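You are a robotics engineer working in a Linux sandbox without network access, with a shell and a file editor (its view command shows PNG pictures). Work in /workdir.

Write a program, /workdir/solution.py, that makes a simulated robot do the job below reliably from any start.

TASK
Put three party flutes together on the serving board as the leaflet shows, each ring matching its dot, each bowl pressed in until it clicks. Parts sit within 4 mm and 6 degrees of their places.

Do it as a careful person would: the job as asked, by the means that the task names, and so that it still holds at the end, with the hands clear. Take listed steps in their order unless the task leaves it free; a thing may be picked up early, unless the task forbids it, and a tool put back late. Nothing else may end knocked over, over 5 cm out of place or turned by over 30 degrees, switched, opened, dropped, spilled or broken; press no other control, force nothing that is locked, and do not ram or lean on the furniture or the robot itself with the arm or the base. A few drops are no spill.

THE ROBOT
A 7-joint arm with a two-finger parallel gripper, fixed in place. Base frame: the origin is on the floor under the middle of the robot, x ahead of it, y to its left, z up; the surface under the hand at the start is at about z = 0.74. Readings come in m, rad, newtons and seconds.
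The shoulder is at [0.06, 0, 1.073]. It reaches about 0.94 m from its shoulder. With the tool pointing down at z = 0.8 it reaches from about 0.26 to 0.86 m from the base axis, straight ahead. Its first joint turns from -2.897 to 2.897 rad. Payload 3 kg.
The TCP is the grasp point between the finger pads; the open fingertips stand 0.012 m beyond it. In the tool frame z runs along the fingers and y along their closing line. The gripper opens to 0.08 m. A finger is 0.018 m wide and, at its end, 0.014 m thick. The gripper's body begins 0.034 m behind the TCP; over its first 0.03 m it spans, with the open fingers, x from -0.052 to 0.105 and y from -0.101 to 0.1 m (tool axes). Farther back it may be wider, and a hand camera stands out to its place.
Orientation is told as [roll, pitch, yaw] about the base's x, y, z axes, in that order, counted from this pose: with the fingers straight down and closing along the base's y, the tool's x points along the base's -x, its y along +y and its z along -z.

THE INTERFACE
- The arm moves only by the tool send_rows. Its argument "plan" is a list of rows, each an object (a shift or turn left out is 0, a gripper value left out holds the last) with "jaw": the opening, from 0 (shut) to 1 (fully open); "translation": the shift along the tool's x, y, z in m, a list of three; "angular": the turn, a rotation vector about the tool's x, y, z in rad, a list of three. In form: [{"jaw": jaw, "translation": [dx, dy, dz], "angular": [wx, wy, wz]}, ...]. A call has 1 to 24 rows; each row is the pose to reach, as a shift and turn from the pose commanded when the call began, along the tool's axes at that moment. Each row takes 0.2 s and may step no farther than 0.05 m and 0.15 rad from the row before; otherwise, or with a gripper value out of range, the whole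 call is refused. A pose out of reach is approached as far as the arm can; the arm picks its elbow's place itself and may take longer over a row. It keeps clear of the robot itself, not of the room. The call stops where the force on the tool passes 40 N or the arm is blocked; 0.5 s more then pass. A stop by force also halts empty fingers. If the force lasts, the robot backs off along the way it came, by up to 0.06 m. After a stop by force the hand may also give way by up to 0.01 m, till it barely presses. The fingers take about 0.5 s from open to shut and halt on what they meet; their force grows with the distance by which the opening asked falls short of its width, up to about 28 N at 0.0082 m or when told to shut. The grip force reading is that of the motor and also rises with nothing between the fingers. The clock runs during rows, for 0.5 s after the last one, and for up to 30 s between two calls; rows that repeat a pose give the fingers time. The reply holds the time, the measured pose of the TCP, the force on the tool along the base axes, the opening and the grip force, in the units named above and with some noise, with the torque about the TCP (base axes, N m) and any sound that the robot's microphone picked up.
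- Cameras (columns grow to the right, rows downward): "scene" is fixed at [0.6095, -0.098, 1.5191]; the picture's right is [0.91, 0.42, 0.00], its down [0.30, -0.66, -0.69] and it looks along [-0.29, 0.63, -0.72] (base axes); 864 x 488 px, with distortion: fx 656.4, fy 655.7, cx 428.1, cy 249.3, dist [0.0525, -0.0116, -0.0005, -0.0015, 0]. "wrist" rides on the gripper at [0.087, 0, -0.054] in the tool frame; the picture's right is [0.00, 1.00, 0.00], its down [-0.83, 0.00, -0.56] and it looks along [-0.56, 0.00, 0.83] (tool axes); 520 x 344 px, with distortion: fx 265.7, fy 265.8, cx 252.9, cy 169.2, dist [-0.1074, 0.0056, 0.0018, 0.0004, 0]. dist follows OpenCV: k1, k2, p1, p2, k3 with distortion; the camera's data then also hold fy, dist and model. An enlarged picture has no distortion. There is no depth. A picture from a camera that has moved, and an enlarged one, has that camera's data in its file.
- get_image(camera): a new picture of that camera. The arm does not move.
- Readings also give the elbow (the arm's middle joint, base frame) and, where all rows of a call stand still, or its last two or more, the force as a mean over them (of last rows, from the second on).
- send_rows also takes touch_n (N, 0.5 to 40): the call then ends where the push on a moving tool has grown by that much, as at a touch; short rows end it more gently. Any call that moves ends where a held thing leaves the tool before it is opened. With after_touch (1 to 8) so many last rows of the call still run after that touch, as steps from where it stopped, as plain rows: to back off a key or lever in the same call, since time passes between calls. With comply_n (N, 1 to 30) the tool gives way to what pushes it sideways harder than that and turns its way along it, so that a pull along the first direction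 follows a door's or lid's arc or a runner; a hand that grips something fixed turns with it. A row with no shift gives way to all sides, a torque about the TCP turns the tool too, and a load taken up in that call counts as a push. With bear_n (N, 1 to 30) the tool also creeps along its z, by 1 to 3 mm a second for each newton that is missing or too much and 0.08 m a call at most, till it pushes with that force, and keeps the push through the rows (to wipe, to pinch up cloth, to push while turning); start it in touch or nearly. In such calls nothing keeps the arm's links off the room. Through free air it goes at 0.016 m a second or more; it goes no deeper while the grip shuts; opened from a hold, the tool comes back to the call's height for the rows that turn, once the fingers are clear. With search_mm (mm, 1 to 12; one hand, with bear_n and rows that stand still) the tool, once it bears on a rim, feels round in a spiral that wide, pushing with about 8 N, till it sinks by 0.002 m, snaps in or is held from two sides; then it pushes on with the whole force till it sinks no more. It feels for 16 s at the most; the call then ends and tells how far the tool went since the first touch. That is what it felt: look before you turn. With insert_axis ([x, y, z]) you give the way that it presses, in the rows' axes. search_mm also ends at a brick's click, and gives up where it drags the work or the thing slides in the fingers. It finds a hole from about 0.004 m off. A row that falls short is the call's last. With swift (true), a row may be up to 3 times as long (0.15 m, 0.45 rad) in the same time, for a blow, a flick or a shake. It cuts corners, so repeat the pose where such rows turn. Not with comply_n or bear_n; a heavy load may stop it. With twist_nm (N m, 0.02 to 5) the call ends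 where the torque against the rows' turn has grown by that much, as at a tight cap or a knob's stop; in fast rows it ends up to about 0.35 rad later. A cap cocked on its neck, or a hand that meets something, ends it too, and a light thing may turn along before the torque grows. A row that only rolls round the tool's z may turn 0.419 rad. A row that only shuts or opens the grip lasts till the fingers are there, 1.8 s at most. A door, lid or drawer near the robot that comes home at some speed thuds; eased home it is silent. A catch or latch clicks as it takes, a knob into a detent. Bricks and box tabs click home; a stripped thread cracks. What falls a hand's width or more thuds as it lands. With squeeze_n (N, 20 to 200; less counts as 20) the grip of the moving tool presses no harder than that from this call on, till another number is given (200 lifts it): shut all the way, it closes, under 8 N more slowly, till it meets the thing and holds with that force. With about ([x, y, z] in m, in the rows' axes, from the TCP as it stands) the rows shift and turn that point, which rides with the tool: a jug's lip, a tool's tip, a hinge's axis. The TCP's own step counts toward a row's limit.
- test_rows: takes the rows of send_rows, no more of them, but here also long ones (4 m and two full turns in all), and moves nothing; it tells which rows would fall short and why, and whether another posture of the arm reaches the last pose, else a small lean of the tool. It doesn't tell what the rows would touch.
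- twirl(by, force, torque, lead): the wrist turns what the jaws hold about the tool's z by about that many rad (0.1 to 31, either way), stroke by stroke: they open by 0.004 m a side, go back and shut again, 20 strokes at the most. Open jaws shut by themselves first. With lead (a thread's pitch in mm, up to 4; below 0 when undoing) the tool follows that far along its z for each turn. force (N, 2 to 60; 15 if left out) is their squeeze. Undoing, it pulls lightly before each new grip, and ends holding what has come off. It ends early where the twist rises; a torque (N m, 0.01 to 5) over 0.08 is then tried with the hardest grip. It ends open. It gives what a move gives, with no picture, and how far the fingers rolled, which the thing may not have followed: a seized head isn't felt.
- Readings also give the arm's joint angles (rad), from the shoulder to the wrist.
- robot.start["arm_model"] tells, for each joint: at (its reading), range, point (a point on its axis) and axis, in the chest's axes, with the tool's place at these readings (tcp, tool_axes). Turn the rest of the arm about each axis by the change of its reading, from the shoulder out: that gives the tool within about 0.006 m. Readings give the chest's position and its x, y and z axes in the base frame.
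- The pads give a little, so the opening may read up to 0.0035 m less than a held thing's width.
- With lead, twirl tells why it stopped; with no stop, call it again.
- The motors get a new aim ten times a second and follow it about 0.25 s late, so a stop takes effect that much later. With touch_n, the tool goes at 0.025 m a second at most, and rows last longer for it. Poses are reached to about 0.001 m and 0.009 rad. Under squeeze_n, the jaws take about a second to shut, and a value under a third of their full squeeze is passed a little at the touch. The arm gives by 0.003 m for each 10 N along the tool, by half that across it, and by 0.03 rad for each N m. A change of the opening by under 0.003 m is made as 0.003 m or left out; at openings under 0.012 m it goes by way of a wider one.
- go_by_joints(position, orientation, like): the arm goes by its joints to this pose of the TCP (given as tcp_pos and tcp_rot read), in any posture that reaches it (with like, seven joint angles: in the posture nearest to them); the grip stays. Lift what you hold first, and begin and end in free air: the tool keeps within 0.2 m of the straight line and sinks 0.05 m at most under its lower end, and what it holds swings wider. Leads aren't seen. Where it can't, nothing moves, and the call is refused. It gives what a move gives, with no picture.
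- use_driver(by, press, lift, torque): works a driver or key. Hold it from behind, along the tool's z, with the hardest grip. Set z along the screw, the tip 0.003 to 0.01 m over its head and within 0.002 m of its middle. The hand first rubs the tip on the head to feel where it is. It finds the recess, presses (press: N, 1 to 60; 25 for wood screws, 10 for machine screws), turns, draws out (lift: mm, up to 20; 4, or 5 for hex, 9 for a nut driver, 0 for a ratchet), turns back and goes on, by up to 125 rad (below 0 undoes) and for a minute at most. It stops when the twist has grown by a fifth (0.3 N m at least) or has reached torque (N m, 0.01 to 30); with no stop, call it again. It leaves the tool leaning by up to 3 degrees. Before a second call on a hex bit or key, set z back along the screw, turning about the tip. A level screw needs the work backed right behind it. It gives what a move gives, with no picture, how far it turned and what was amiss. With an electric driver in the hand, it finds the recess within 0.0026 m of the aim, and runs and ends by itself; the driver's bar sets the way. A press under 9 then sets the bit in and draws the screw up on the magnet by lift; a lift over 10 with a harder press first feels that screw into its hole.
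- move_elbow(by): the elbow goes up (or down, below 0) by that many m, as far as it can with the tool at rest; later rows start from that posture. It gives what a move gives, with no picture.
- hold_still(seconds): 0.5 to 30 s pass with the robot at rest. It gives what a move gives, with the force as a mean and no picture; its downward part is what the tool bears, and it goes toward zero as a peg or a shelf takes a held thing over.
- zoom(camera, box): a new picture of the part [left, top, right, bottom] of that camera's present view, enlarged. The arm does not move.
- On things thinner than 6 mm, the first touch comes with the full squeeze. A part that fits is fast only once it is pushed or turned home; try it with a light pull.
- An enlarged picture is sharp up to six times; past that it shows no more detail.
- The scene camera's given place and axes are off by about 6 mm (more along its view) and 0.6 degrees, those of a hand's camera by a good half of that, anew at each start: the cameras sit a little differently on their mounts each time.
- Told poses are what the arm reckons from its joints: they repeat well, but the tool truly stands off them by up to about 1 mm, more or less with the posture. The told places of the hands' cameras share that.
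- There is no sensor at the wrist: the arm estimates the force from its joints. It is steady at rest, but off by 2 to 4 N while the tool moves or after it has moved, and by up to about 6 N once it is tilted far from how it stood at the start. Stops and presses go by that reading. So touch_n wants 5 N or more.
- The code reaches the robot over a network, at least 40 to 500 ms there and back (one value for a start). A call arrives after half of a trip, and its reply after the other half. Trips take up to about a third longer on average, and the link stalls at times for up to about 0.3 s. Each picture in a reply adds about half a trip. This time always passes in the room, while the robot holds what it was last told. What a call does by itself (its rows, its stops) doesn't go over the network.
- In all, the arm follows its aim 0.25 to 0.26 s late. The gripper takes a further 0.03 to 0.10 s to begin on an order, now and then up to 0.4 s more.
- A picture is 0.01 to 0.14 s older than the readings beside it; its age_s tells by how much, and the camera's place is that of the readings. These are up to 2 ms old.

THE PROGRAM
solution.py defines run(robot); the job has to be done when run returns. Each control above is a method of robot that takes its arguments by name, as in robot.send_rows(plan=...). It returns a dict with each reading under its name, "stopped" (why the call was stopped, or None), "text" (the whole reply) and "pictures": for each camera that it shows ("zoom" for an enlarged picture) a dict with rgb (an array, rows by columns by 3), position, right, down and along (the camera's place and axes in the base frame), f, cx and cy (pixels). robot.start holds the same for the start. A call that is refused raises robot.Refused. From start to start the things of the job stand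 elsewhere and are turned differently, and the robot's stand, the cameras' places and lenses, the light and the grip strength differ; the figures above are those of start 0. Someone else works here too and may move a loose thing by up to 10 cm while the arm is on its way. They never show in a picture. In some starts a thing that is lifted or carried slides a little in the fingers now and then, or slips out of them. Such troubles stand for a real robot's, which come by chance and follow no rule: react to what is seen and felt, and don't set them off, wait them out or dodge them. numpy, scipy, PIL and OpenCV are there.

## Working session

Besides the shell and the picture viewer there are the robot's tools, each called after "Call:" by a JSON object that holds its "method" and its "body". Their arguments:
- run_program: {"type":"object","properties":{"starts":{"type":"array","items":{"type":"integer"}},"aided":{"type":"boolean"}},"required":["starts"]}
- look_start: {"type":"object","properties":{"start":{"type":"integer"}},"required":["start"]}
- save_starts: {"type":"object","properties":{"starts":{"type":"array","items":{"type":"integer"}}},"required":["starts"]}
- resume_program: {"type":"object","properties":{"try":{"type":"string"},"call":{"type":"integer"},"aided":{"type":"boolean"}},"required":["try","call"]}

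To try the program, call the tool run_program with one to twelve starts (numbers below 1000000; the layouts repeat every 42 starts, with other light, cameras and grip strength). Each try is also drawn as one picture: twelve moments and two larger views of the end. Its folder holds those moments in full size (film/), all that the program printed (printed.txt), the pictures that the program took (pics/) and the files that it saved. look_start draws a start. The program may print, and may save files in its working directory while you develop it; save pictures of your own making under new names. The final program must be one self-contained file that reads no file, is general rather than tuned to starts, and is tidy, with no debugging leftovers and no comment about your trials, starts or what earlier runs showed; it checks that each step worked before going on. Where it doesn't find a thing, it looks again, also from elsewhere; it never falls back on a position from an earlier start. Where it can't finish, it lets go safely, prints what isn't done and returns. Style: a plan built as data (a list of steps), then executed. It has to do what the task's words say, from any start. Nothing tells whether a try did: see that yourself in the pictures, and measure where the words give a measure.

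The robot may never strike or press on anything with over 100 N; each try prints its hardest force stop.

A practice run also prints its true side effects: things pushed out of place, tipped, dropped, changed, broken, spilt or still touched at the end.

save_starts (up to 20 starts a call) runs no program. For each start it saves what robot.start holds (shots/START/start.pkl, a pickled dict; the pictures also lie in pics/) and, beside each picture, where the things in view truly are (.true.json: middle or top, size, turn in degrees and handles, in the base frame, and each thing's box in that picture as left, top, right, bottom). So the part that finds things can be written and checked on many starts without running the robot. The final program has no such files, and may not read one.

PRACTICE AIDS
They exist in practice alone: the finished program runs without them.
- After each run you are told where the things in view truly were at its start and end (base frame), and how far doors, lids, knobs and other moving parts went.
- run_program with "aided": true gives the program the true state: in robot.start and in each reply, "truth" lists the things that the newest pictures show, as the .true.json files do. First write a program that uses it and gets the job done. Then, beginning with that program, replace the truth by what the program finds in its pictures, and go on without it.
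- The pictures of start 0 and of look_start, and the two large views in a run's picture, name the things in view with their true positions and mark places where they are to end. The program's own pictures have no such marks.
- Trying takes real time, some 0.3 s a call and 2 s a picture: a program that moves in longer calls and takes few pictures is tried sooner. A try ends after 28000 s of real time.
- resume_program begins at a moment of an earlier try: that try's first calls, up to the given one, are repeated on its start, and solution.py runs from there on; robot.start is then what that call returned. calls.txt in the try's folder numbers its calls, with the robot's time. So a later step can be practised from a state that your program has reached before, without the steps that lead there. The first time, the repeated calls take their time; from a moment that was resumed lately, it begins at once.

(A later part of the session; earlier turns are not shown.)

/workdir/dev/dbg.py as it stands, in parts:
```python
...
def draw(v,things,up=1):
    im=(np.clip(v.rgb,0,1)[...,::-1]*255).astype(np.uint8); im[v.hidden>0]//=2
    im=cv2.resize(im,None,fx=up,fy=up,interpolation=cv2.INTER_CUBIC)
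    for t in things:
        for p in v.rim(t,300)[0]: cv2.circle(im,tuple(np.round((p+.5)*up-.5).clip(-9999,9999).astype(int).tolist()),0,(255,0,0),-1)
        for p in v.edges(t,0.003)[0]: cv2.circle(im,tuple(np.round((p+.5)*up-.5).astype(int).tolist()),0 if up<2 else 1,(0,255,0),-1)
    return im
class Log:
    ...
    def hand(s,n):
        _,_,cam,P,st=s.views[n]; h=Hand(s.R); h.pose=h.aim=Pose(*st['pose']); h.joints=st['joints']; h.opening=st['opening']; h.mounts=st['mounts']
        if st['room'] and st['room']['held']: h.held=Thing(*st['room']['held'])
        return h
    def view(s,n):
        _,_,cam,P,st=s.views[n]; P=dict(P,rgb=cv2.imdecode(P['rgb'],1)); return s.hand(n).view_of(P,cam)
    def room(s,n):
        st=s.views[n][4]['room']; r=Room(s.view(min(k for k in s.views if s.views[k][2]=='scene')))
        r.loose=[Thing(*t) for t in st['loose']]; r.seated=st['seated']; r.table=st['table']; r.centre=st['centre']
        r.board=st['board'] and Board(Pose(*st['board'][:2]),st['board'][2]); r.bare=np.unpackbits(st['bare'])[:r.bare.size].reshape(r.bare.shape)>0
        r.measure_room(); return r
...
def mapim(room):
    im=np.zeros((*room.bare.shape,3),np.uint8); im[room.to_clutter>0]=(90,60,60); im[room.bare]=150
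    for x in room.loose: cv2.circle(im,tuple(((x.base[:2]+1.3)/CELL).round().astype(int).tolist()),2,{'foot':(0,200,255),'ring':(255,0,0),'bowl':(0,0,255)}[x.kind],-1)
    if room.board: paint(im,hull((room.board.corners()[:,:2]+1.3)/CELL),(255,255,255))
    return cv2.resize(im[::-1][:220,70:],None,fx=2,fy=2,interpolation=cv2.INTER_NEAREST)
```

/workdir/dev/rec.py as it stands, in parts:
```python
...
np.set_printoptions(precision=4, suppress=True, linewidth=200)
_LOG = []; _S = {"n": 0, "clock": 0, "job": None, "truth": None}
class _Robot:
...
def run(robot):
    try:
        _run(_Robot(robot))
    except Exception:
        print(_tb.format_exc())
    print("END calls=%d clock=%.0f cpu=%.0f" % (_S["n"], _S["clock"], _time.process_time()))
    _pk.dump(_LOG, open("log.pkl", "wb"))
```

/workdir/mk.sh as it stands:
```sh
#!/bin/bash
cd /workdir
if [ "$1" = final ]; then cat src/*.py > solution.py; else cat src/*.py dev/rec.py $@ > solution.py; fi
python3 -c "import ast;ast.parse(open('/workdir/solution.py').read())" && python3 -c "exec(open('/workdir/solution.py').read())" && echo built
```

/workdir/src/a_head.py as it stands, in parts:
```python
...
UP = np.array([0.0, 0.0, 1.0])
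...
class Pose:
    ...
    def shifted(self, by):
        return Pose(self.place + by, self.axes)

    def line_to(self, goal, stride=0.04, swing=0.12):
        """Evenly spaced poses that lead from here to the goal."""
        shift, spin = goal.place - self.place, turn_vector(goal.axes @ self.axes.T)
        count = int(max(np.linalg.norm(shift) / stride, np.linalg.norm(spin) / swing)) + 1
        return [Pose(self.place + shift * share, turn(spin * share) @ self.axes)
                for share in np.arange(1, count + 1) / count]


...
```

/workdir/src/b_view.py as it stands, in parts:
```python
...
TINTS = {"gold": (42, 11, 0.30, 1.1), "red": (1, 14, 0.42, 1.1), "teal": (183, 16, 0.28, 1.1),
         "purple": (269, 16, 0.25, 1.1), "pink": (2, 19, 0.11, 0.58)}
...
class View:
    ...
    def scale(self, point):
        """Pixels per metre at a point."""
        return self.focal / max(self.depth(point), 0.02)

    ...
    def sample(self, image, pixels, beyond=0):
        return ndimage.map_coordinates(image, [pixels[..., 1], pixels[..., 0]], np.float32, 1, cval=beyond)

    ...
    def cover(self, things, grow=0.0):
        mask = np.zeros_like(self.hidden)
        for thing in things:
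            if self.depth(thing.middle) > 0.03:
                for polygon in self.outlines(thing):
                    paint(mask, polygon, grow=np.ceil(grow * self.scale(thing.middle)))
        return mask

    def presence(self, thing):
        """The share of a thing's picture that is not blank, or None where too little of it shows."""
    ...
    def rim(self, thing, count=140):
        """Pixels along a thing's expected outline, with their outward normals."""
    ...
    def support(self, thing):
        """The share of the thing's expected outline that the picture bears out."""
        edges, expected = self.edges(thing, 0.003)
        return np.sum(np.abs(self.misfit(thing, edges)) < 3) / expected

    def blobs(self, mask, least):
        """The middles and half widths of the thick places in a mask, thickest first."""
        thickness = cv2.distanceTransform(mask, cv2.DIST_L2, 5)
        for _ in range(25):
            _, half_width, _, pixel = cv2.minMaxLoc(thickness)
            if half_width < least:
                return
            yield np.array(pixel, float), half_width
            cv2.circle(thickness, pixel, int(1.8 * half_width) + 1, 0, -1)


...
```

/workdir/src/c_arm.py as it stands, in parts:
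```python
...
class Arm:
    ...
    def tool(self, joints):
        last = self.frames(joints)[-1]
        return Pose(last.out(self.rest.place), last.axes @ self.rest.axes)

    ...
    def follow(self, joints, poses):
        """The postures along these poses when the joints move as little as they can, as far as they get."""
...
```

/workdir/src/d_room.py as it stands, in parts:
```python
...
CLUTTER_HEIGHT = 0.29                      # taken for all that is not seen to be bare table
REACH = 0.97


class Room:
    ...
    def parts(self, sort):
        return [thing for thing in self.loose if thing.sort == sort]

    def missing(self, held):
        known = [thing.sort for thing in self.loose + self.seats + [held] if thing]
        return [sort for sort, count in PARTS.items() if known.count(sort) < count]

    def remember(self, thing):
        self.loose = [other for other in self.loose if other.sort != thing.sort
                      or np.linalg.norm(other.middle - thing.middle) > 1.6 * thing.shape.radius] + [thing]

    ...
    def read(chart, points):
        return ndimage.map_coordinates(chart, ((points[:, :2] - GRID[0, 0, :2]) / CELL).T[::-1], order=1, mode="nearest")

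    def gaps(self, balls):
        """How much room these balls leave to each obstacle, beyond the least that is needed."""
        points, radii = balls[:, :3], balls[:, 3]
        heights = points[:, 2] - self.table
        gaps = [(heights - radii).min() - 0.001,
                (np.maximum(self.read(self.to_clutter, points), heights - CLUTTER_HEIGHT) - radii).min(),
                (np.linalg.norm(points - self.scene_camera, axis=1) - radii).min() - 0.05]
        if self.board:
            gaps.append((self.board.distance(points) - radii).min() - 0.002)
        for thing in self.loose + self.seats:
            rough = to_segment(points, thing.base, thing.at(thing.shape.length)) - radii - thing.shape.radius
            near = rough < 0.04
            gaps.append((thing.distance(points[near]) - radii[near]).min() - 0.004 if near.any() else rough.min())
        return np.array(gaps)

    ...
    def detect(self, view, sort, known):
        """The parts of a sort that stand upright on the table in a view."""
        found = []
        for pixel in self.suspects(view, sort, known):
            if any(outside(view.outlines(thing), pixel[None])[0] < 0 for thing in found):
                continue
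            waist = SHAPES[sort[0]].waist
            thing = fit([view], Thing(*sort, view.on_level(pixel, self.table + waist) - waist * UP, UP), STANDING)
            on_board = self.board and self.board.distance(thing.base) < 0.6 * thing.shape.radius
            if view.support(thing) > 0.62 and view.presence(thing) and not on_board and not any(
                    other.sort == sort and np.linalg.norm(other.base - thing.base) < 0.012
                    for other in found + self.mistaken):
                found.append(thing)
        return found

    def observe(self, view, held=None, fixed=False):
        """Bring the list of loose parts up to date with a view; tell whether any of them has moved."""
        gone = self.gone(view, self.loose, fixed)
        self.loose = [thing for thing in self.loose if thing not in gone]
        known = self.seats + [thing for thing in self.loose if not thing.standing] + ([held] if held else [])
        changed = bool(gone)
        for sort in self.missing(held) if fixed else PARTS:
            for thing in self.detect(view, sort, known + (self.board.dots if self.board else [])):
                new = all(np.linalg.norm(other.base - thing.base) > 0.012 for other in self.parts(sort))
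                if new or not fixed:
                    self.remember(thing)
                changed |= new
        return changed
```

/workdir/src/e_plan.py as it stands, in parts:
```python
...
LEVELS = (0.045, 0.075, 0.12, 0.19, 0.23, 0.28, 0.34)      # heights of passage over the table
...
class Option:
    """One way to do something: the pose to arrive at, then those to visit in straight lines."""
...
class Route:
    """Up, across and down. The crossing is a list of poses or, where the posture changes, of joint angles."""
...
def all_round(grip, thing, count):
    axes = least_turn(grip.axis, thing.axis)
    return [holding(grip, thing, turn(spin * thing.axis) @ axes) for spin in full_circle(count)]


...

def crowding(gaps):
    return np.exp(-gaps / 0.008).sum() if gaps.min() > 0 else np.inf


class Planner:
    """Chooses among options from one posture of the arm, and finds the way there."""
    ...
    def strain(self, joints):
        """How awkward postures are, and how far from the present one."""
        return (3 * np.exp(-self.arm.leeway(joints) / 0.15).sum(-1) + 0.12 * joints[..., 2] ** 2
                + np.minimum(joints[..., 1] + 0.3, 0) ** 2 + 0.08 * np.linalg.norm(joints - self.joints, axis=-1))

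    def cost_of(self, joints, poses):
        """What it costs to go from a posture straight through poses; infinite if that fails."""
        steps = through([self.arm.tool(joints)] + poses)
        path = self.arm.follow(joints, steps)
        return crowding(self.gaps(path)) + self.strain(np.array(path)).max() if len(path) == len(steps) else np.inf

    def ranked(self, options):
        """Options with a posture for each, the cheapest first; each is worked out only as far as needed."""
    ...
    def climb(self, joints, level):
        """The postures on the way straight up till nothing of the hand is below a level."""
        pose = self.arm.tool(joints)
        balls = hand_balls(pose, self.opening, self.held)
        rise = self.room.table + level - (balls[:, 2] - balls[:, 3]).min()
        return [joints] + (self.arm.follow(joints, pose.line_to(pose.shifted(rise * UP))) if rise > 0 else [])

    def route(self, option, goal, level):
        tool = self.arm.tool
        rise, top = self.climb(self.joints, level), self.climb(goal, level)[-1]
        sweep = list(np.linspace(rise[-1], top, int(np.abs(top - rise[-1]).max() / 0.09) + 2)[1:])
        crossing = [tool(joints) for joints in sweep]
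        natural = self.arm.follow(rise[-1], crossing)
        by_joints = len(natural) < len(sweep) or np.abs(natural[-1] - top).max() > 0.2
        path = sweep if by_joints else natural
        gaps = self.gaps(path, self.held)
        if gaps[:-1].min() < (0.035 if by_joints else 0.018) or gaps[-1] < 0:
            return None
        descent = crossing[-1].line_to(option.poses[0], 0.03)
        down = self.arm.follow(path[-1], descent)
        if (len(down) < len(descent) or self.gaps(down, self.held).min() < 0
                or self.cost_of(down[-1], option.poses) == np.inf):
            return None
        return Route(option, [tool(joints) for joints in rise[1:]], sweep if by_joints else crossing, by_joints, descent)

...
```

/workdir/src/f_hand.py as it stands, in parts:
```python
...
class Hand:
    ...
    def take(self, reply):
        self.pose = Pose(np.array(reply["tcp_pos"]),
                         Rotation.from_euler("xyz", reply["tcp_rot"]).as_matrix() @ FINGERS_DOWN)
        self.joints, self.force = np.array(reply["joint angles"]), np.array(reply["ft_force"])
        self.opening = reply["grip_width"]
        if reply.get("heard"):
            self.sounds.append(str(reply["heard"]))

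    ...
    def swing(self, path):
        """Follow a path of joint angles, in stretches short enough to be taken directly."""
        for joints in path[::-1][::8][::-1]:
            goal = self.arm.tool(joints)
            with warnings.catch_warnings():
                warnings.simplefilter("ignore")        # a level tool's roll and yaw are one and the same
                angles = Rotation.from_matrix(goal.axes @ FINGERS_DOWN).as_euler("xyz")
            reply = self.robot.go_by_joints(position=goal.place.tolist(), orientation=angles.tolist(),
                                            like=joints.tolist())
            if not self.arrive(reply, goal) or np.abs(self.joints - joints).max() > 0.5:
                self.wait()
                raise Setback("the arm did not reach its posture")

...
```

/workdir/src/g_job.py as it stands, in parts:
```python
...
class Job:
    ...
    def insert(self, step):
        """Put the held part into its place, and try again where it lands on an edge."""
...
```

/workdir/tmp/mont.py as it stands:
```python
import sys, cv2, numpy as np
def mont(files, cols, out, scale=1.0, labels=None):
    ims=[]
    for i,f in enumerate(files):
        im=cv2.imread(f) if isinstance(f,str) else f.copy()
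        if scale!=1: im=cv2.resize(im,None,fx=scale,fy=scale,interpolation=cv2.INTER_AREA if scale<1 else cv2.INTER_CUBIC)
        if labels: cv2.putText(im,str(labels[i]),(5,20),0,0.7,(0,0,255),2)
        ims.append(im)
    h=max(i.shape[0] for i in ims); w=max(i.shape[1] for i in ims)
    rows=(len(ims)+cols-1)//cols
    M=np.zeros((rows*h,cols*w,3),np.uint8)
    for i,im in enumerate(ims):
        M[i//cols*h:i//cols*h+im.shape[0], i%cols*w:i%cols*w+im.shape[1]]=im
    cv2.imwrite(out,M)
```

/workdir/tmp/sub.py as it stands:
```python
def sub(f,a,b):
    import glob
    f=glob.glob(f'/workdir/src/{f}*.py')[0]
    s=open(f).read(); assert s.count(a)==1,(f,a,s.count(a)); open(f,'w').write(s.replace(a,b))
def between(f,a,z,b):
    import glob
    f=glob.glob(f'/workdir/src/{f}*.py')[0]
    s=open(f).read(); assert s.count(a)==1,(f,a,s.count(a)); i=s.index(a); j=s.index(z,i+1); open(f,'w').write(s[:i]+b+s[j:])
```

```bash
cd /workdir; cp solution.py tmp/sol_013.py; git init -q . 2>/dev/null; printf 'runs\nshots\ntmp/*.png\nstart0\nlooks\n' > .gitignore; git add src dev mk.sh >/dev/null 2>&1; git commit -qm first >/dev/null 2>&1; grep -v "watch() -> False" runs/013_start5/printed.txt | sed 's/stopped in row/row/; s/the force on the tool changed by as much as was asked.*got/TOUCH/' | cut -c1-170 | sed -n '20,100p'
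```

```text
   #26-26 t=37 cpu=0.8 plan([504], 0.0400) -> Route(joints=False n=7 z=[ 0. -0. -1.]) 
   #28-30 t=43 cpu=0.5 watch() -> True 
   #26-30 t=43 pick([3 foot]) RAISED
   #26-30 t=43 fit_part(foot, purple) RAISED
put the foot at the purple dot: something has been moved
   #30-30 t=43 cpu=0.7 plan([504], 0.0400) -> Route(joints=False n=1 z=[ 0. -0. -1.]) 
   #30-39 t=53 cpu=1.2 pick([3 foot]) -> True w=0.0155 q=[ 0.54  0.73 -0.03  1.86  0.04  0.55 -2.4 ]
   #39-39 t=53 cpu=0.1 plan([48]) -> Route(joints=False n=6 z=[ 0.  0. -1.]) 
   #44-45 t=58 cpu=0.0 check_grip() -> None foot/gold@[-0.      0.0003  0.0255]^[ 0.  0. -1.]
   #39-49 t=61 cpu=0.3 carry(foot/gold@[0.4297 0.3484 0.7522]^[0. 0. 1.], 0.0100) -> True q=[ 0.73  0.43  0.02  2.35 -0.04  0.35 -2.36]
   #49-50 t=63 cpu=0.0 lower(foot/gold@[0.4297 0.3484 0.7522]^[0. 0. 1.], 0.0010) -> -0.0007 [-0.1  1.9  0.3]
   #53-53 t=65 cpu=0.0 sits(view, ('foot', 'purple')) -> True 
   #30-53 t=65 cpu=1.5 fit_part(foot, purple) -> None 
   #53-53 t=65 cpu=0.5 plan([336], 0.0400) -> Route(joints=False n=7 z=[ 0. -0. -1.]) 
   #53-65 t=80 cpu=0.9 pick([2 foot]) -> True w=0.0159 q=[ 0.44  0.76 -0.12  1.8   0.15  0.59 -2.14]
   #65-65 t=80 cpu=0.1 plan([48]) -> Route(joints=False n=9 z=[ 0. -0. -1.]) 
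   #70-71 t=85 cpu=0.0 check_grip() -> None foot/gold@[0.0005 0.0004 0.0253]^[ 0. -0. -1.]
   #65-75 t=89 cpu=0.3 carry(foot/gold@[0.4099 0.2627 0.7522]^[0. 0. 1.], 0.0100) -> True q=[ 0.83  0.32 -0.15  2.58  0.2   0.25 -1.47]
      #76 stop=row 4: TOUCH heard=None F=[0.3, 2.3, -0.3]
   #75-76 t=90 cpu=0.0 lower(foot/gold@[0.4099 0.2627 0.7522]^[0. 0. 1.], 0.0010) -> -0.0001 [ 0.3  2.3 -0.3]
   #79-79 t=93 cpu=0.0 sits(view, ('foot', 'teal')) -> True 
   #53-79 t=93 cpu=1.2 fit_part(foot, teal) -> None 
   #79-79 t=93 cpu=0.3 plan([168], 0.0400) -> Route(joints=True n=17 z=[-0. -0. -1.]) 
   #79-90 t=106 cpu=0.7 pick([1 foot]) -> True w=0.0159 q=[ 0.46  1.11 -0.05  1.11  0.05  0.92 -1.17]
   #90-90 t=106 cpu=0.2 plan([48]) -> Route(joints=True n=18 z=[-0. -0. -1.]) 
   #97-98 t=115 cpu=0.0 check_grip() -> None foot/gold@[0.0008 0.0004 0.0252]^[-0.  0. -1.]
   #90-99 t=116 cpu=0.3 carry(foot/gold@[0.3901 0.1769 0.7522]^[0. 0. 1.], 0.0100) -> True q=[ 1.65  0.46 -0.92  2.67  1.13  0.4  -1.24]
      #100 stop=row 4: TOUCH heard=None F=[-1.3, -0.9, 0.6]
   #99-100 t=118 cpu=0.0 lower(foot/gold@[0.3901 0.1769 0.7522]^[0. 0. 1.], 0.0010) -> 0.0001 [-1.3 -0.9  0.6]
   #103-103 t=120 cpu=0.0 sits(view, ('foot', 'red')) -> True 
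   #79-103 t=120 cpu=1.1 fit_part(foot, red) -> None 
   #103-103 t=120 cpu=0.4 plan([168], 0.0500) -> Route(joints=True n=18 z=[-0. -0. -1.]) 
   #103-115 t=135 cpu=0.7 pick([1 ring]) -> True w=0.0300 q=[ 0.72  0.63 -0.51  2.25  0.76  0.43 -0.69]
   #115-115 t=135 cpu=0.2 plan([48]) -> Route(joints=True n=6 z=[-0. -0. -1.]) 
   #119-120 t=141 cpu=0.0 check_grip() -> None ring/purple@[-0.001   0.0003  0.0157]^[-0.  0. -1.]
   #115-124 t=145 cpu=0.3 carry(ring/purple@[0.4297 0.3484 0.7602]^[0. 0. 1.], 0.0280) -> True q=[ 1.02  0.4  -0.24  2.35  0.23  0.41 -0.19]
   #124-125 t=147 cpu=0.0 lower(ring/purple@[0.4297 0.3484 0.7602]^[0. 0. 1.], 0.0000) -> 0.0004 [-0.2  0.4 -0.4]
   #128-128 t=150 cpu=0.0 sits(view, ('ring', 'purple')) -> True 
   #103-128 t=150 cpu=1.1 fit_part(ring, purple) -> None 
   #128-128 t=150 cpu=0.4 plan([168], 0.0500) -> Route(joints=True n=11 z=[-0.  0. -1.]) 
   #128-139 t=163 cpu=0.7 pick([1 ring]) -> True w=0.0300 q=[ 0.4   0.74 -0.21  1.89  0.29  0.53  0.78]
   #139-139 t=163 cpu=0.2 plan([48]) -> Route(joints=False n=11 z=[-0. -0. -1.]) 
   #143-144 t=169 cpu=0.0 check_grip() -> None ring/teal@[-0.0013  0.0004  0.0152]^[-0. -0. -1.]
   #139-148 t=173 cpu=0.3 carry(ring/teal@[0.4099 0.2627 0.7602]^[0. 0. 1.], 0.0280) -> True q=[ 0.55  0.26  0.08  2.6  -0.09  0.28 -0.07]
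   #148-149 t=175 cpu=0.0 lower(ring/teal@[0.4099 0.2627 0.7602]^[0. 0. 1.], 0.0000) -> 0.0000 [0.3 0.6 0.8]
   #152-152 t=178 cpu=0.0 sits(view, ('ring', 'teal')) -> True 
   #128-152 t=178 cpu=1.1 fit_part(ring, teal) -> None 
   #152-152 t=178 cpu=0.8 plan([336], 0.0500) -> Route(joints=True n=15 z=[-0.  0. -1.]) 
   #152-163 t=193 cpu=1.1 pick([2 ring]) -> True w=0.0300 q=[-0.75  0.48  0.1   2.44 -0.2   0.23  0.57]
   #163-163 t=193 cpu=7.8 plan([48]) -> None 
   #163-163 t=193 cpu=7.8 carry(ring/red@[0.3901 0.1769 0.7602]^[0. 0. 1.], 0.0280) -> False q=[-0.75  0.48  0.1   2.44 -0.2   0.23  0.57]
   #163-163 t=193 cpu=0.1 plan([48]) -> Route(joints=False n=4 z=[-0.  0. -1.]) 
   #168-169 t=206 cpu=0.0 check_grip() -> None ring/red@[-0.0016 -0.0004  0.0149]^[-0. -0. -1.]
   #163-173 t=209 cpu=0.3 carry(ring/red@[ 0.47   -0.37    0.7402]^[0. 0. 1.], 0.0060) -> True q=[-0.84  0.58  0.09  2.17 -0.13  0.39  0.54]
      #174 stop=row 3: TOUCH heard=None F=[1.7, -0.2, -0.7]
   #173-174 t=211 cpu=0.0 lower(ring/red@[ 0.47   -0.37    0.7402]^[0. 0. 1.], 0.0020) -> -0.0008 [ 1.7 -0.2 -0.7]
   #163-176 t=213 cpu=0.3 put_aside() -> None 
   #152-176 t=213 fit_part(ring, red) RAISED
put the ring at the red dot: the ring did not go into its place
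   #176-176 t=213 cpu=0.0 plan([100]) -> Route(joints=True n=17 z=[-0.27 -0.17 -0.95]) 
   #182-182 t=222 cpu=0.0 sits(view, ('bowl', 'red')) -> False 
   #182-182 t=222 cpu=0.0 sits(view, ('bowl', 'teal')) -> False 
   #182-182 t=222 cpu=0.0 sits(view, ('bowl', 'purple')) -> False 
   #182-182 t=222 cpu=0.0 sits(view, ('ring', 'red')) -> False 
   #182-182 t=222 cpu=0.0 sits(view, ('ring', 'teal')) -> True 
   #182-182 t=222 cpu=0.0 sits(view, ('ring', 'purple')) -> True 
   #182-182 t=222 cpu=0.0 sits(view, ('foot', 'red')) -> True 
   #182-182 t=222 cpu=0.0 sits(view, ('foot', 'teal')) -> True 
   #182-182 t=222 cpu=0.0 sits(view, ('foot', 'purple')) -> True 
   #176-182 t=222 cpu=0.5 inspect_board() -> None board [0.4203 0.2604 0.7582] 77.00 ('red', 'teal', 'purple')
   #182-182 t=222 cpu=0.4 plan([168], 0.0500) -> Route(joints=True n=12 z=[-0.  0. -1.]) 
   #182-192 t=236 cpu=0.7 pick([1 ring]) -> True w=0.0292 q=[-0.51  0.61 -0.19  2.16  0.28  0.39  0.12]
   #192-192 t=236 cpu=8.8 plan([48]) -> Route(joints=False n=9 z=[-0. -0. -1.]) 
   #196-197 t=253 cpu=0.0 check_grip() -> None ring/red@[-0.0013  0.0005  0.0156]^[-0.  0. -1.]
   #192-201 t=256 cpu=9.0 carry(ring/red@[0.3903 0.177  0.7602]^[0. 0. 1.], 0.0280) -> True q=[ 0.23  0.17  0.21  2.79 -0.18  0.19 -0.3 ]
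   #201-202 t=259 cpu=0.0 lower(ring/red@[0.3903 0.177  0.7602]^[0. 0. 1.], 0.0000) -> -0.0001 [-0.7  1.3 -0.2]
   #205-205 t=261 cpu=0.0 sits(view, ('ring', 'red')) -> True 
   #182-205 t=261 cpu=9.8 fit_part(ring, red) -> None 
   #205-205 t=261 cpu=0.4 plan([144], 0.0800) -> Route(joints=True n=15 z=[ 0.61  0.79 -0.  ]) 
   #205-217 t=278 cpu=0.8 pick([3 bowl]) -> True w=0.0437 q=[-0.99  0.76  0.23  2.25  1.38  1.44  0.18]
   #217-217 t=278 cpu=0.4 plan([48]) -> Route(joints=False n=31 z=[-0.71  0.71  0.  ]) 
```

View /workdir/runs/013_start5/film.png

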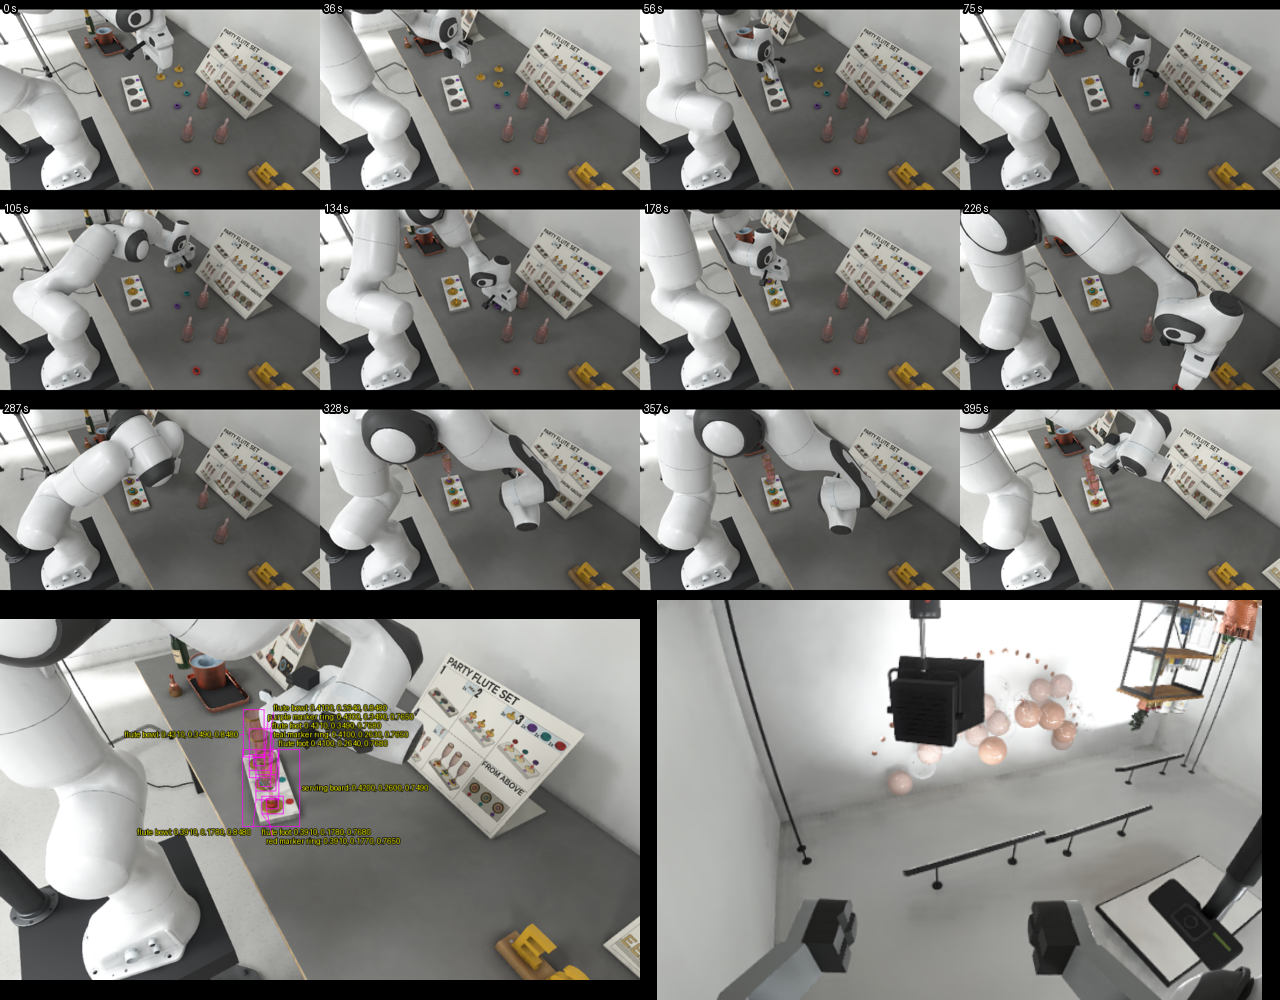

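```bash
cd /workdir && cat > tmp/t5.py <<'EOF'
exec(open('dev/dbg.py').read())
L=Log('013_start5'); ims=[]
v=L.view(30); r=L.room(30); old=list(r.loose); print(r.observe(v)); print([t for t in r.loose if t.kind=='ring'])
ims.append(draw(v,r.loose,2))
n=max(k for k in L.views if k<=163); r=L.room(167); h=L.hand(167); h.take(L.calls[163][4])
seat=r.board.seat('ring','red'); P=Planner(h.arm,r,h.joints,h.opening+0.016,h.held)
opts=[Option(0,[p.shifted(0.043*UP),p]) for p in all_round(h.held,seat,48)]
print(h.arm.low,h.arm.high)
for c,o,g in itertools.islice(P.ranked(opts),3):
    print(c,g,P.gaps([g]))
    for level in LEVELS:
        rise,top=P.climb(P.joints,level),P.climb(g,level)[-1]
        sweep=list(np.linspace(rise[-1],top,12)[1:]); print(level,top.round(2),h.arm.tool(top).place,P.gaps(sweep,h.held).round(3))
ims.append(mapim(r))
mont(ims,2,'tmp/m1.png')
EOF
python3 tmp/t5.py
```

```text
True
[Thing(kind='ring', colour='red', base=array([ 0.4441, -0.2748,  0.7402]), axis=array([0., 0., 1.])), Thing(kind='ring', colour='teal', base=array([0.6709, 0.1123, 0.7402]), axis=array([0., 0., 1.])), Thing(kind='ring', colour='red', base=array([0.3848, 0.7317, 0.7402]), axis=array([0., 0., 1.])), Thing(kind='ring', colour='purple', base=array([0.5711, 0.0568, 0.7402]), axis=array([0., 0., 1.]))]Traceback (most recent call last):
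  File "/workdir/tmp/t5.py", line 5, in <module>
    n=max(k for k in L.views if k<=163); r=L.room(167); h=L.hand(167); h.take(L.calls[163][4])
                                           ~~~~~~^^^^^
  File "<string>", line 28, in room
KeyError: 167
```

View /workdir/tmp/m1.png

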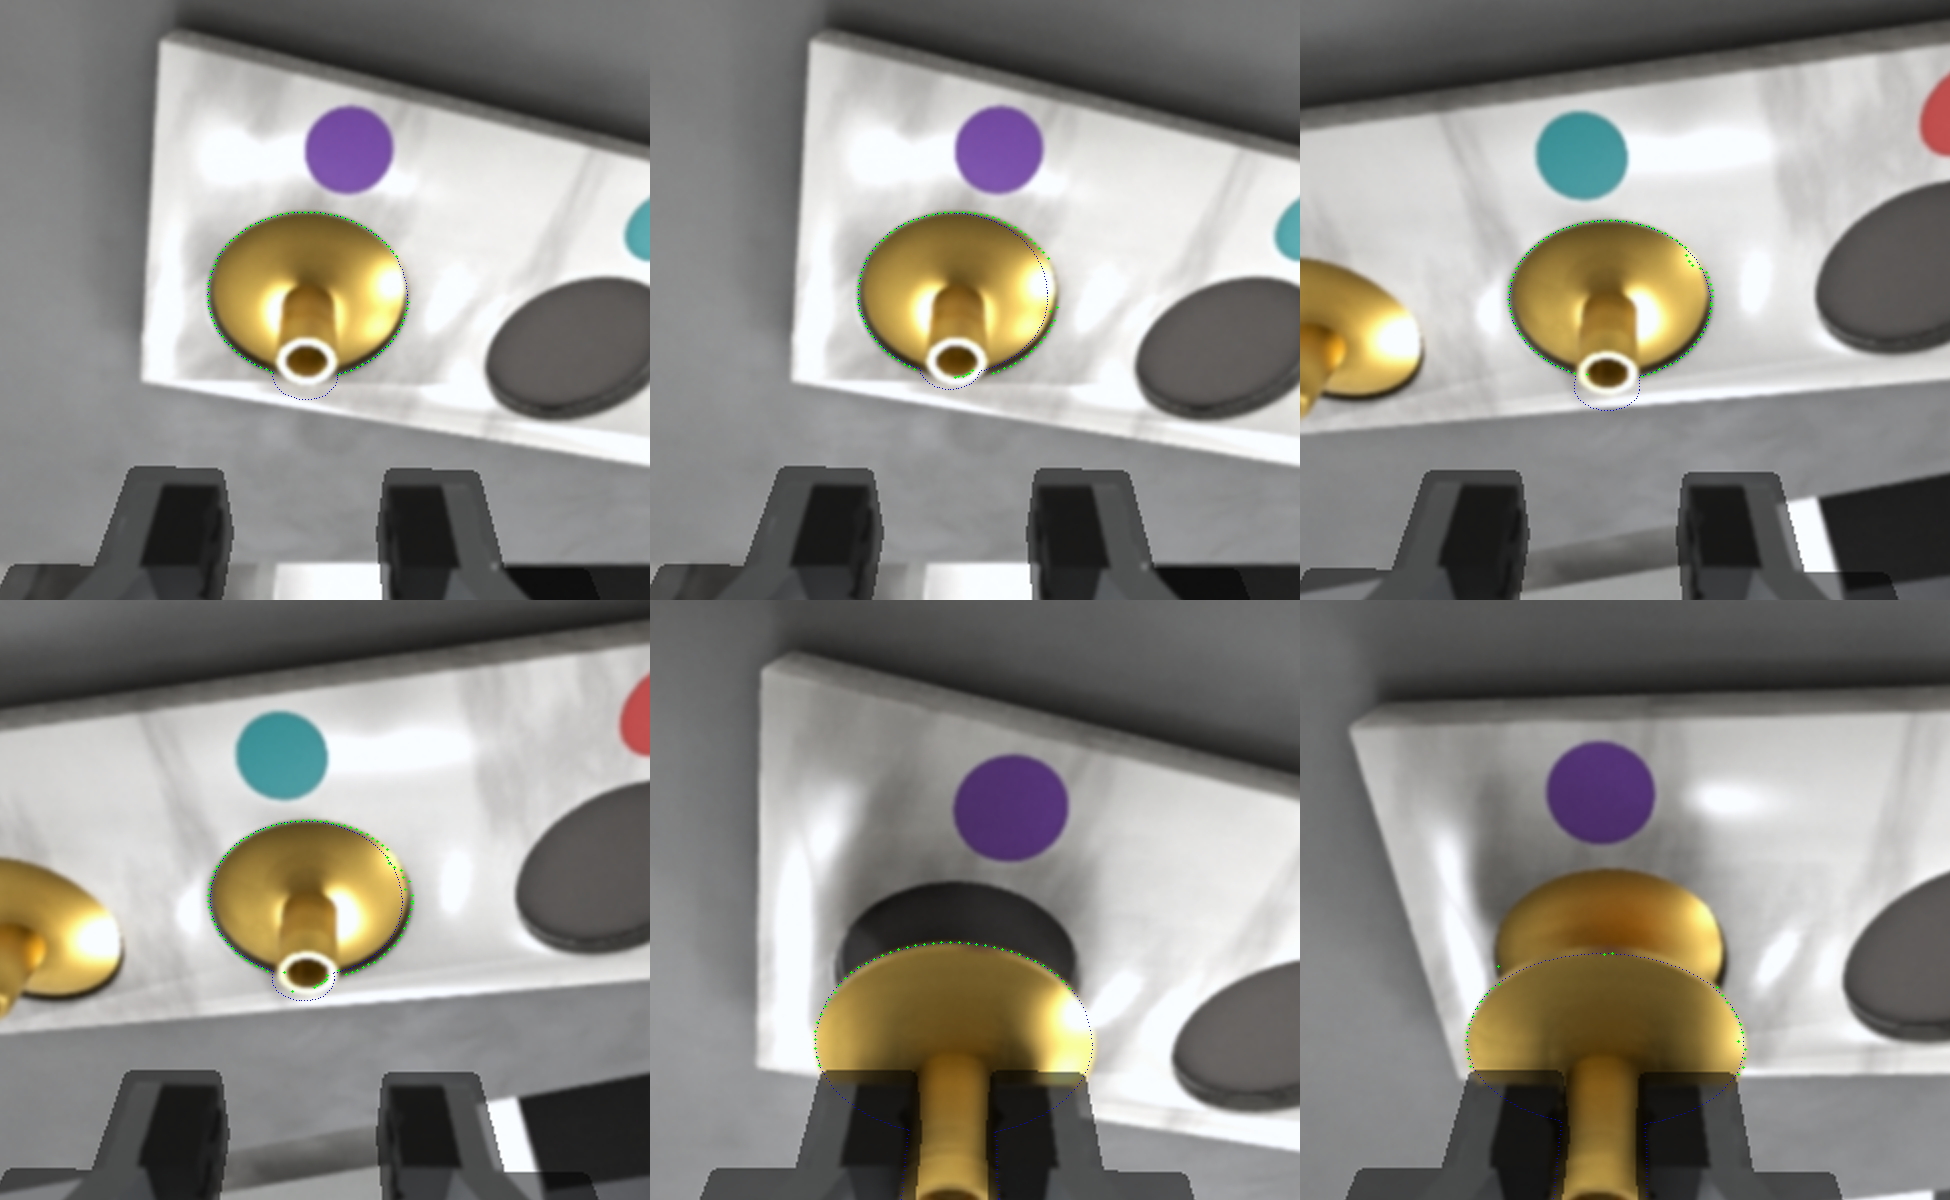

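```bash
cd /workdir && sed -i 's/L.room(167); h=L.hand(167)/L.room(169); h=L.hand(169)/; s/draw(v,r.loose,2)/draw(v,r.loose,1)/' tmp/t5.py && python3 tmp/t5.py | tail -26
```

```text
[Thing(kind='ring', colour='red', base=array([ 0.4441, -0.2748,  0.7402]), axis=array([0., 0., 1.])), Thing(kind='ring', colour='teal', base=array([0.6709, 0.1123, 0.7402]), axis=array([0., 0., 1.])), Thing(kind='ring', colour='red', base=array([0.3848, 0.7317, 0.7402]), axis=array([0., 0., 1.])), Thing(kind='ring', colour='purple', base=array([0.5711, 0.0568, 0.7402]), axis=array([0., 0., 1.]))]
[-2.8623 -1.7279 -2.8623  0.5    -2.8623 -0.576  -3.6477] [2.8623 1.7279 2.8623 3.0369 2.8623 2.4    2.0769]
2.3330320252176167 [-1.017   0.6013  1.2673  2.6872 -1.1998  0.618   0.4   ] [0.0638 0.2639 0.2724 0.0448 0.1958 0.4708 0.2188 0.3179 0.1136 0.0219 0.0457 0.1338 0.0633 0.039 ]
0.045 [-1.02  0.6   1.27  2.69 -1.2   0.62  0.4 ] [0.39   0.1768 0.817 ] [ 0.006  0.175  0.259  0.01  -0.025  0.471  0.127  0.051  0.114  0.003  0.042  0.134  0.063  0.039]
0.075 [-1.08  0.59  1.34  2.7  -1.15  0.63  0.37] [0.39   0.1768 0.829 ] [ 0.022  0.174  0.263  0.021 -0.021  0.474  0.13   0.052  0.12   0.014  0.05   0.141  0.069  0.038]
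0.12 [-1.31  0.59  1.63  2.73 -0.99  0.72  0.26] [0.39   0.1768 0.874 ] [ 0.046  0.173  0.258  0.05  -0.004  0.486  0.135  0.056  0.14   0.037  0.076  0.16   0.097  0.038]
0.19 [-1.53  0.72  1.95  2.71 -0.86  0.95  0.2 ] [0.39   0.1768 0.944 ] [ 0.066  0.167  0.236  0.072 -0.001  0.511  0.14   0.073  0.161  0.047  0.1    0.182  0.124  0.049]
0.23 [-1.58  0.8   2.07  2.68 -0.79  1.08  0.18] [0.39   0.1768 0.984 ] [0.08  0.163 0.231 0.087 0.003 0.521 0.141 0.087 0.17  0.063 0.11  0.192 0.133 0.062]
0.28 [-1.61  0.86  2.18  2.61 -0.72  1.22  0.16] [0.39   0.1768 1.034 ] [0.103 0.156 0.229 0.108 0.013 0.531 0.139 0.112 0.185 0.081 0.125 0.206 0.149 0.082]
0.34 [-1.62  0.89  2.3   2.51 -0.64  1.36  0.14] [0.39   0.1768 1.094 ] [0.139 0.155 0.229 0.137 0.031 0.546 0.137 0.116 0.203 0.112 0.154 0.226 0.179 0.109]
2.335665727888863 [-1.0339  0.637   1.2805  2.6835 -1.2288  0.6498  0.2844] [0.0638 0.2554 0.2673 0.0448 0.1956 0.4808 0.2211 0.3201 0.1134 0.0219 0.0496 0.1335 0.0671 0.0389]
0.045 [-1.03  0.64  1.28  2.68 -1.23  0.65  0.28] [0.39   0.1768 0.817 ] [ 0.002  0.175  0.258  0.007 -0.025  0.481  0.129  0.052  0.113  0.002  0.047  0.134  0.064  0.039]
0.075 [-1.09  0.62  1.35  2.7  -1.18  0.66  0.25] [0.39   0.1768 0.829 ] [ 0.017  0.174  0.263  0.019 -0.023  0.484  0.132  0.054  0.12   0.013  0.051  0.141  0.07   0.037]
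0.12 [-1.31  0.62  1.62  2.73 -1.02  0.75  0.15] [0.39   0.1768 0.874 ] [ 0.041  0.172  0.253  0.048 -0.006  0.496  0.137  0.057  0.147  0.036  0.077  0.167  0.099  0.037]
0.19 [-1.52  0.75  1.93  2.71 -0.88  0.97  0.08] [0.39   0.1768 0.944 ] [ 0.063  0.167  0.237  0.072 -0.003  0.518  0.142  0.074  0.166  0.047  0.104  0.187  0.126  0.049]
0.23 [-1.57  0.82  2.05  2.68 -0.81  1.09  0.06] [0.39   0.1768 0.984 ] [0.078 0.162 0.233 0.087 0.001 0.527 0.143 0.087 0.175 0.063 0.111 0.197 0.134 0.061]
0.28 [-1.6   0.87  2.17  2.61 -0.73  1.23  0.04] [0.39   0.1768 1.034 ] [0.101 0.156 0.231 0.108 0.013 0.536 0.142 0.112 0.188 0.081 0.127 0.209 0.151 0.082]
0.34 [-1.6   0.9   2.29  2.51 -0.65  1.38  0.02] [0.39   0.1768 1.094 ] [0.138 0.155 0.23  0.137 0.032 0.55  0.141 0.116 0.205 0.111 0.156 0.228 0.181 0.109]
2.3369154374907035 [-1.0514  0.6774  1.2941  2.6798 -1.2595  0.686   0.1687] [0.0638 0.2461 0.2624 0.0448 0.1948 0.4921 0.2183 0.3202 0.1143 0.0219 0.0526 0.1344 0.0699 0.0388]
0.045 [-1.05  0.68  1.29  2.68 -1.26  0.69  0.17] [0.39   0.1768 0.817 ] [-0.003  0.175  0.258  0.006 -0.024  0.492  0.132  0.054  0.114  0.003  0.047  0.134  0.064  0.039]
0.075 [-1.1   0.67  1.36  2.69 -1.21  0.7   0.14] [0.39   0.1768 0.829 ] [ 0.012  0.174  0.259  0.017 -0.022  0.495  0.134  0.055  0.121  0.012  0.051  0.142  0.07   0.037]
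0.12 [-1.3   0.66  1.61  2.72 -1.06  0.78  0.04] [0.39   0.1768 0.874 ] [ 0.037  0.172  0.249  0.046 -0.007  0.508  0.139  0.059  0.15   0.037  0.078  0.169  0.1    0.037]
0.19 [-1.5   0.78  1.92  2.71 -0.9   0.99 -0.03] [0.3901 0.1768 0.944 ] [ 0.06   0.167  0.238  0.071 -0.004  0.527  0.144  0.075  0.172  0.047  0.105  0.193  0.127  0.048]
0.23 [-1.55  0.84  2.04  2.67 -0.83  1.11 -0.05] [0.3901 0.1768 0.984 ] [ 0.076  0.162  0.234  0.087 -0.002  0.533  0.144  0.088  0.182  0.064  0.114  0.203  0.137  0.061]
0.28 [-1.58  0.89  2.16  2.61 -0.75  1.24 -0.08] [0.39   0.1768 1.034 ] [0.1   0.156 0.233 0.108 0.013 0.542 0.144 0.112 0.191 0.08  0.13  0.212 0.154 0.081]
0.34 [-1.59  0.92  2.27  2.51 -0.66  1.39 -0.1 ] [0.39   0.1768 1.094 ] [0.136 0.155 0.232 0.137 0.027 0.554 0.143 0.117 0.208 0.111 0.158 0.231 0.183 0.108]
```

View /workdir/tmp/m1.png

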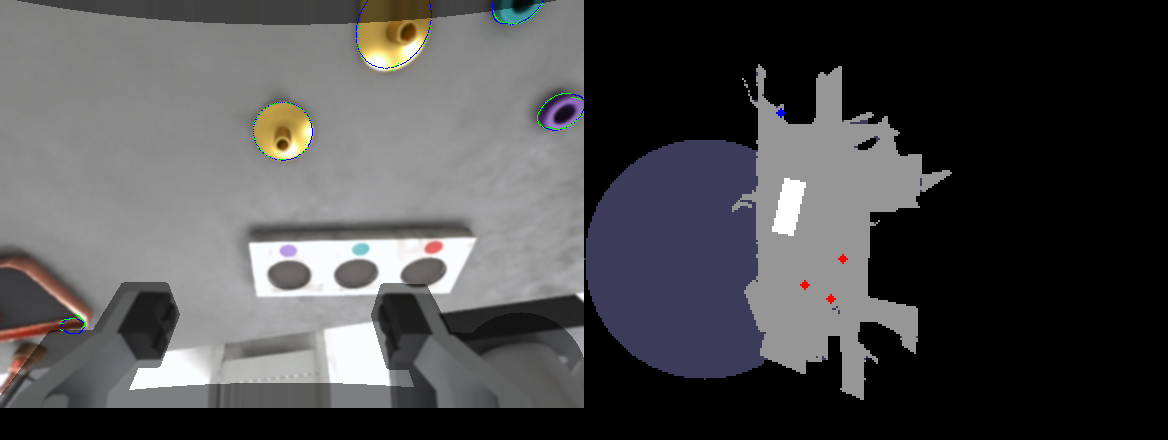

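```bash
cd /workdir && cat > tmp/p1.py <<'EOF'
import sys; sys.path.insert(0,'tmp')
from sub import *
s=open('src/e_plan.py').read(); i=s.index('    def route(self, option, goal, level):')
open('src/e_plan.py','w').write(s[:i]+'''    def route(self, option, goal, level, dearest):
        """The way to an option at a level: in rows if they end in a fair posture, else by joints to the goal."""
        arm = self.arm
        rise, top = self.climb(self.joints, level), self.climb(goal, level)[-1]
        stops = [self.climb(joints, level)[-1] for joints in blend(rise[-1], top, 0.6)[:-1]] + [top]
        sweep = [joints for a, b in zip(rise[-1:] + stops, stops) for joints in blend(a, b, 0.08)]
        crossing = [arm.tool(joints) for joints in sweep]
        descent = crossing[-1].line_to(option.poses[0], 0.03)
        to_clutter = self.gaps([rise[-1], top], self.held)[0]
        for by_joints, margin in ((False, 0.018), (True, 0.03)):
            path = sweep if by_joints else arm.follow(rise[-1], crossing)
            if len(path) < len(sweep):
                continue
            clutter, *things, itself = self.gaps(path, self.held)
            if clutter < np.clip(to_clutter - 0.01, 0, margin) or min(things) < margin or itself < 0:
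                continue
            down = arm.follow(path[-1], descent)
            if (len(down) == len(descent) and self.gaps(down, self.held).min() > 0
                    and option.cost + self.cost_of(down[-1], option.poses) < dearest):
                return Route(option, [arm.tool(joints) for joints in rise[1:]], stops if by_joints else crossing,
                             by_joints, descent)
        return None

    def best(self, options, shunned):
        """The route to the best option. A load is carried low; the empty hand passes over everything."""
        tried = list(shunned)
        for cost, option, goal in self.ranked(options):
            if len(tried) > len(shunned) + 15:
                break
            if all(np.abs(goal - other).max() > 0.3 for other in tried):
                tried.append(goal)
                for level in LEVELS if self.held else LEVELS[3:]:
                    route = self.route(option, goal, level, cost + 0.6)
                    if route:
                        return route
        return None


''')
sub('e_','''def crowding(gaps):''','''def blend(start, end, step):
    """Evenly spaced postures that lead from one to another."""
    return list(np.linspace(start, end, int(np.abs(end - start).max() / step) + 2)[1:])


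def crowding(gaps):''')
sub('e_','0.12 * joints[..., 2] ** 2','0.2 * joints[..., 2] ** 2')
sub('d_','''        gaps = [(heights - radii).min() - 0.001,
                (np.maximum(self.read(self.to_clutter, points), heights - CLUTTER_HEIGHT) - radii).min(),
''','''        gaps = [(np.maximum(self.read(self.to_clutter, points), heights - CLUTTER_HEIGHT) - radii).min(),
                (heights - radii).min() - 0.001,
''')
sub('d_','''"""How much room these balls leave to each obstacle, beyond the least that is needed."""''','''"""How much room these balls leave, beyond the least that is needed: to clutter, then to each known thing."""''')
sub('f_','''        """Follow a path of joint angles, in stretches short enough to be taken directly."""
        for joints in path[::-1][::8][::-1]:''','''        """Go by joints through postures that lie close enough together to be joined directly."""
        for joints in path:''')
sub('b_','''    def blobs(self, mask, least):''','''    def spill(self, thing, others):
        """The share of the thing's outline beyond which a like colour goes on, other things apart."""
        pixels, normals = self.rim(thing)
        pixels = pixels + (3 + 0.003 * self.scale(thing.middle)) * normals
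        hue, tolerance, least, _ = TINTS[thing.colour]
        like = (np.abs((self.hue - hue + 180) % 360 - 180) < tolerance + 10) & (self.saturation > 0.8 * least)
        return self.sample(like & ~self.hidden & ~self.cover(others, 0.003), pixels).mean()

    def blobs(self, mask, least):''')
sub('d_','''            if view.support(thing) > 0.62 and view.presence(thing) and not on_board and not any(
                    other.sort == sort and np.linalg.norm(other.base - thing.base) < 0.012
                    for other in found + self.mistaken):
                found.append(thing)''','''            ruled_out = any(other.sort == sort and np.linalg.norm(other.base - thing.base) < 0.012
                            for other in found + self.mistaken)
            if (not on_board and not ruled_out and view.support(thing) > 0.62 and view.presence(thing)
                    and view.spill(thing, known + self.loose) < (0.3 if thing.kind == "bowl" else 0.12)):
                found.append(thing)''')
sub('d_','''                new = all(np.linalg.norm(other.base - thing.base) > 0.012 for other in self.parts(sort))
                if new or not fixed:
                    self.remember(thing)
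                changed |= new
''','''                apart = min((np.linalg.norm(other.base - thing.base) for other in self.parts(sort)), default=np.inf)
                new = apart > 0.012 and (apart < FARTHEST_MOVE or sort in self.missing(held))
                if new or apart <= 0.012 and not fixed:
                    self.remember(thing)
                changed |= new
''')
sub('d_','REACH = 0.97\n','REACH = 0.97\nFARTHEST_MOVE = 0.13                       # of a thing that someone else puts elsewhere\n')
EOF
python3 tmp/p1.py && cat > tmp/s.sh <<'EOF'
#!/bin/bash
# short report of runs
for d in /workdir/runs/$1*; do echo "== $(basename $d): $(tail -2 $d/printed.txt | cut -c1-150 | tr '\n' ' ')"; awk '/^   #/{n=$1} /^[a-zA-Z]/ && !/^END|^The three|^Not done/{print "    " n " " $0} /REFUSED|passed its limit|press_home|put_aside|heard=[a-z]/ && !/heard=snap/{print $0}' $d/printed.txt | cut -c1-200 | head -${2:-12}; done
EOF
chmod +x tmp/s.sh
python3 - <<'EOF'
s=open('/workdir/dev/rec.py').read()
s=s.replace('''    print("END calls''','''    print("\\n".join("." * 70 for _ in range(0)), end="")
    print("END calls''') if False else s
# keep the long trace in a file so that the tool's reply stays short
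s=s.replace('_LOG = [];','''_TR = open("trace.txt", "w"); _print = print
def print(*a, **k):
    _print(*a, **k, file=_TR); _TR.flush()
    if not str(a[0]).startswith("  "): _print("#%d" % _S["n"], *a, **k)
_LOG = [];''')
open('/workdir/dev/rec.py','w').write(s)
EOF
sed -i 's/printed.txt/trace.txt/g' tmp/s.sh; ./mk.sh; rm -f trace.txt
```

```text
built
```

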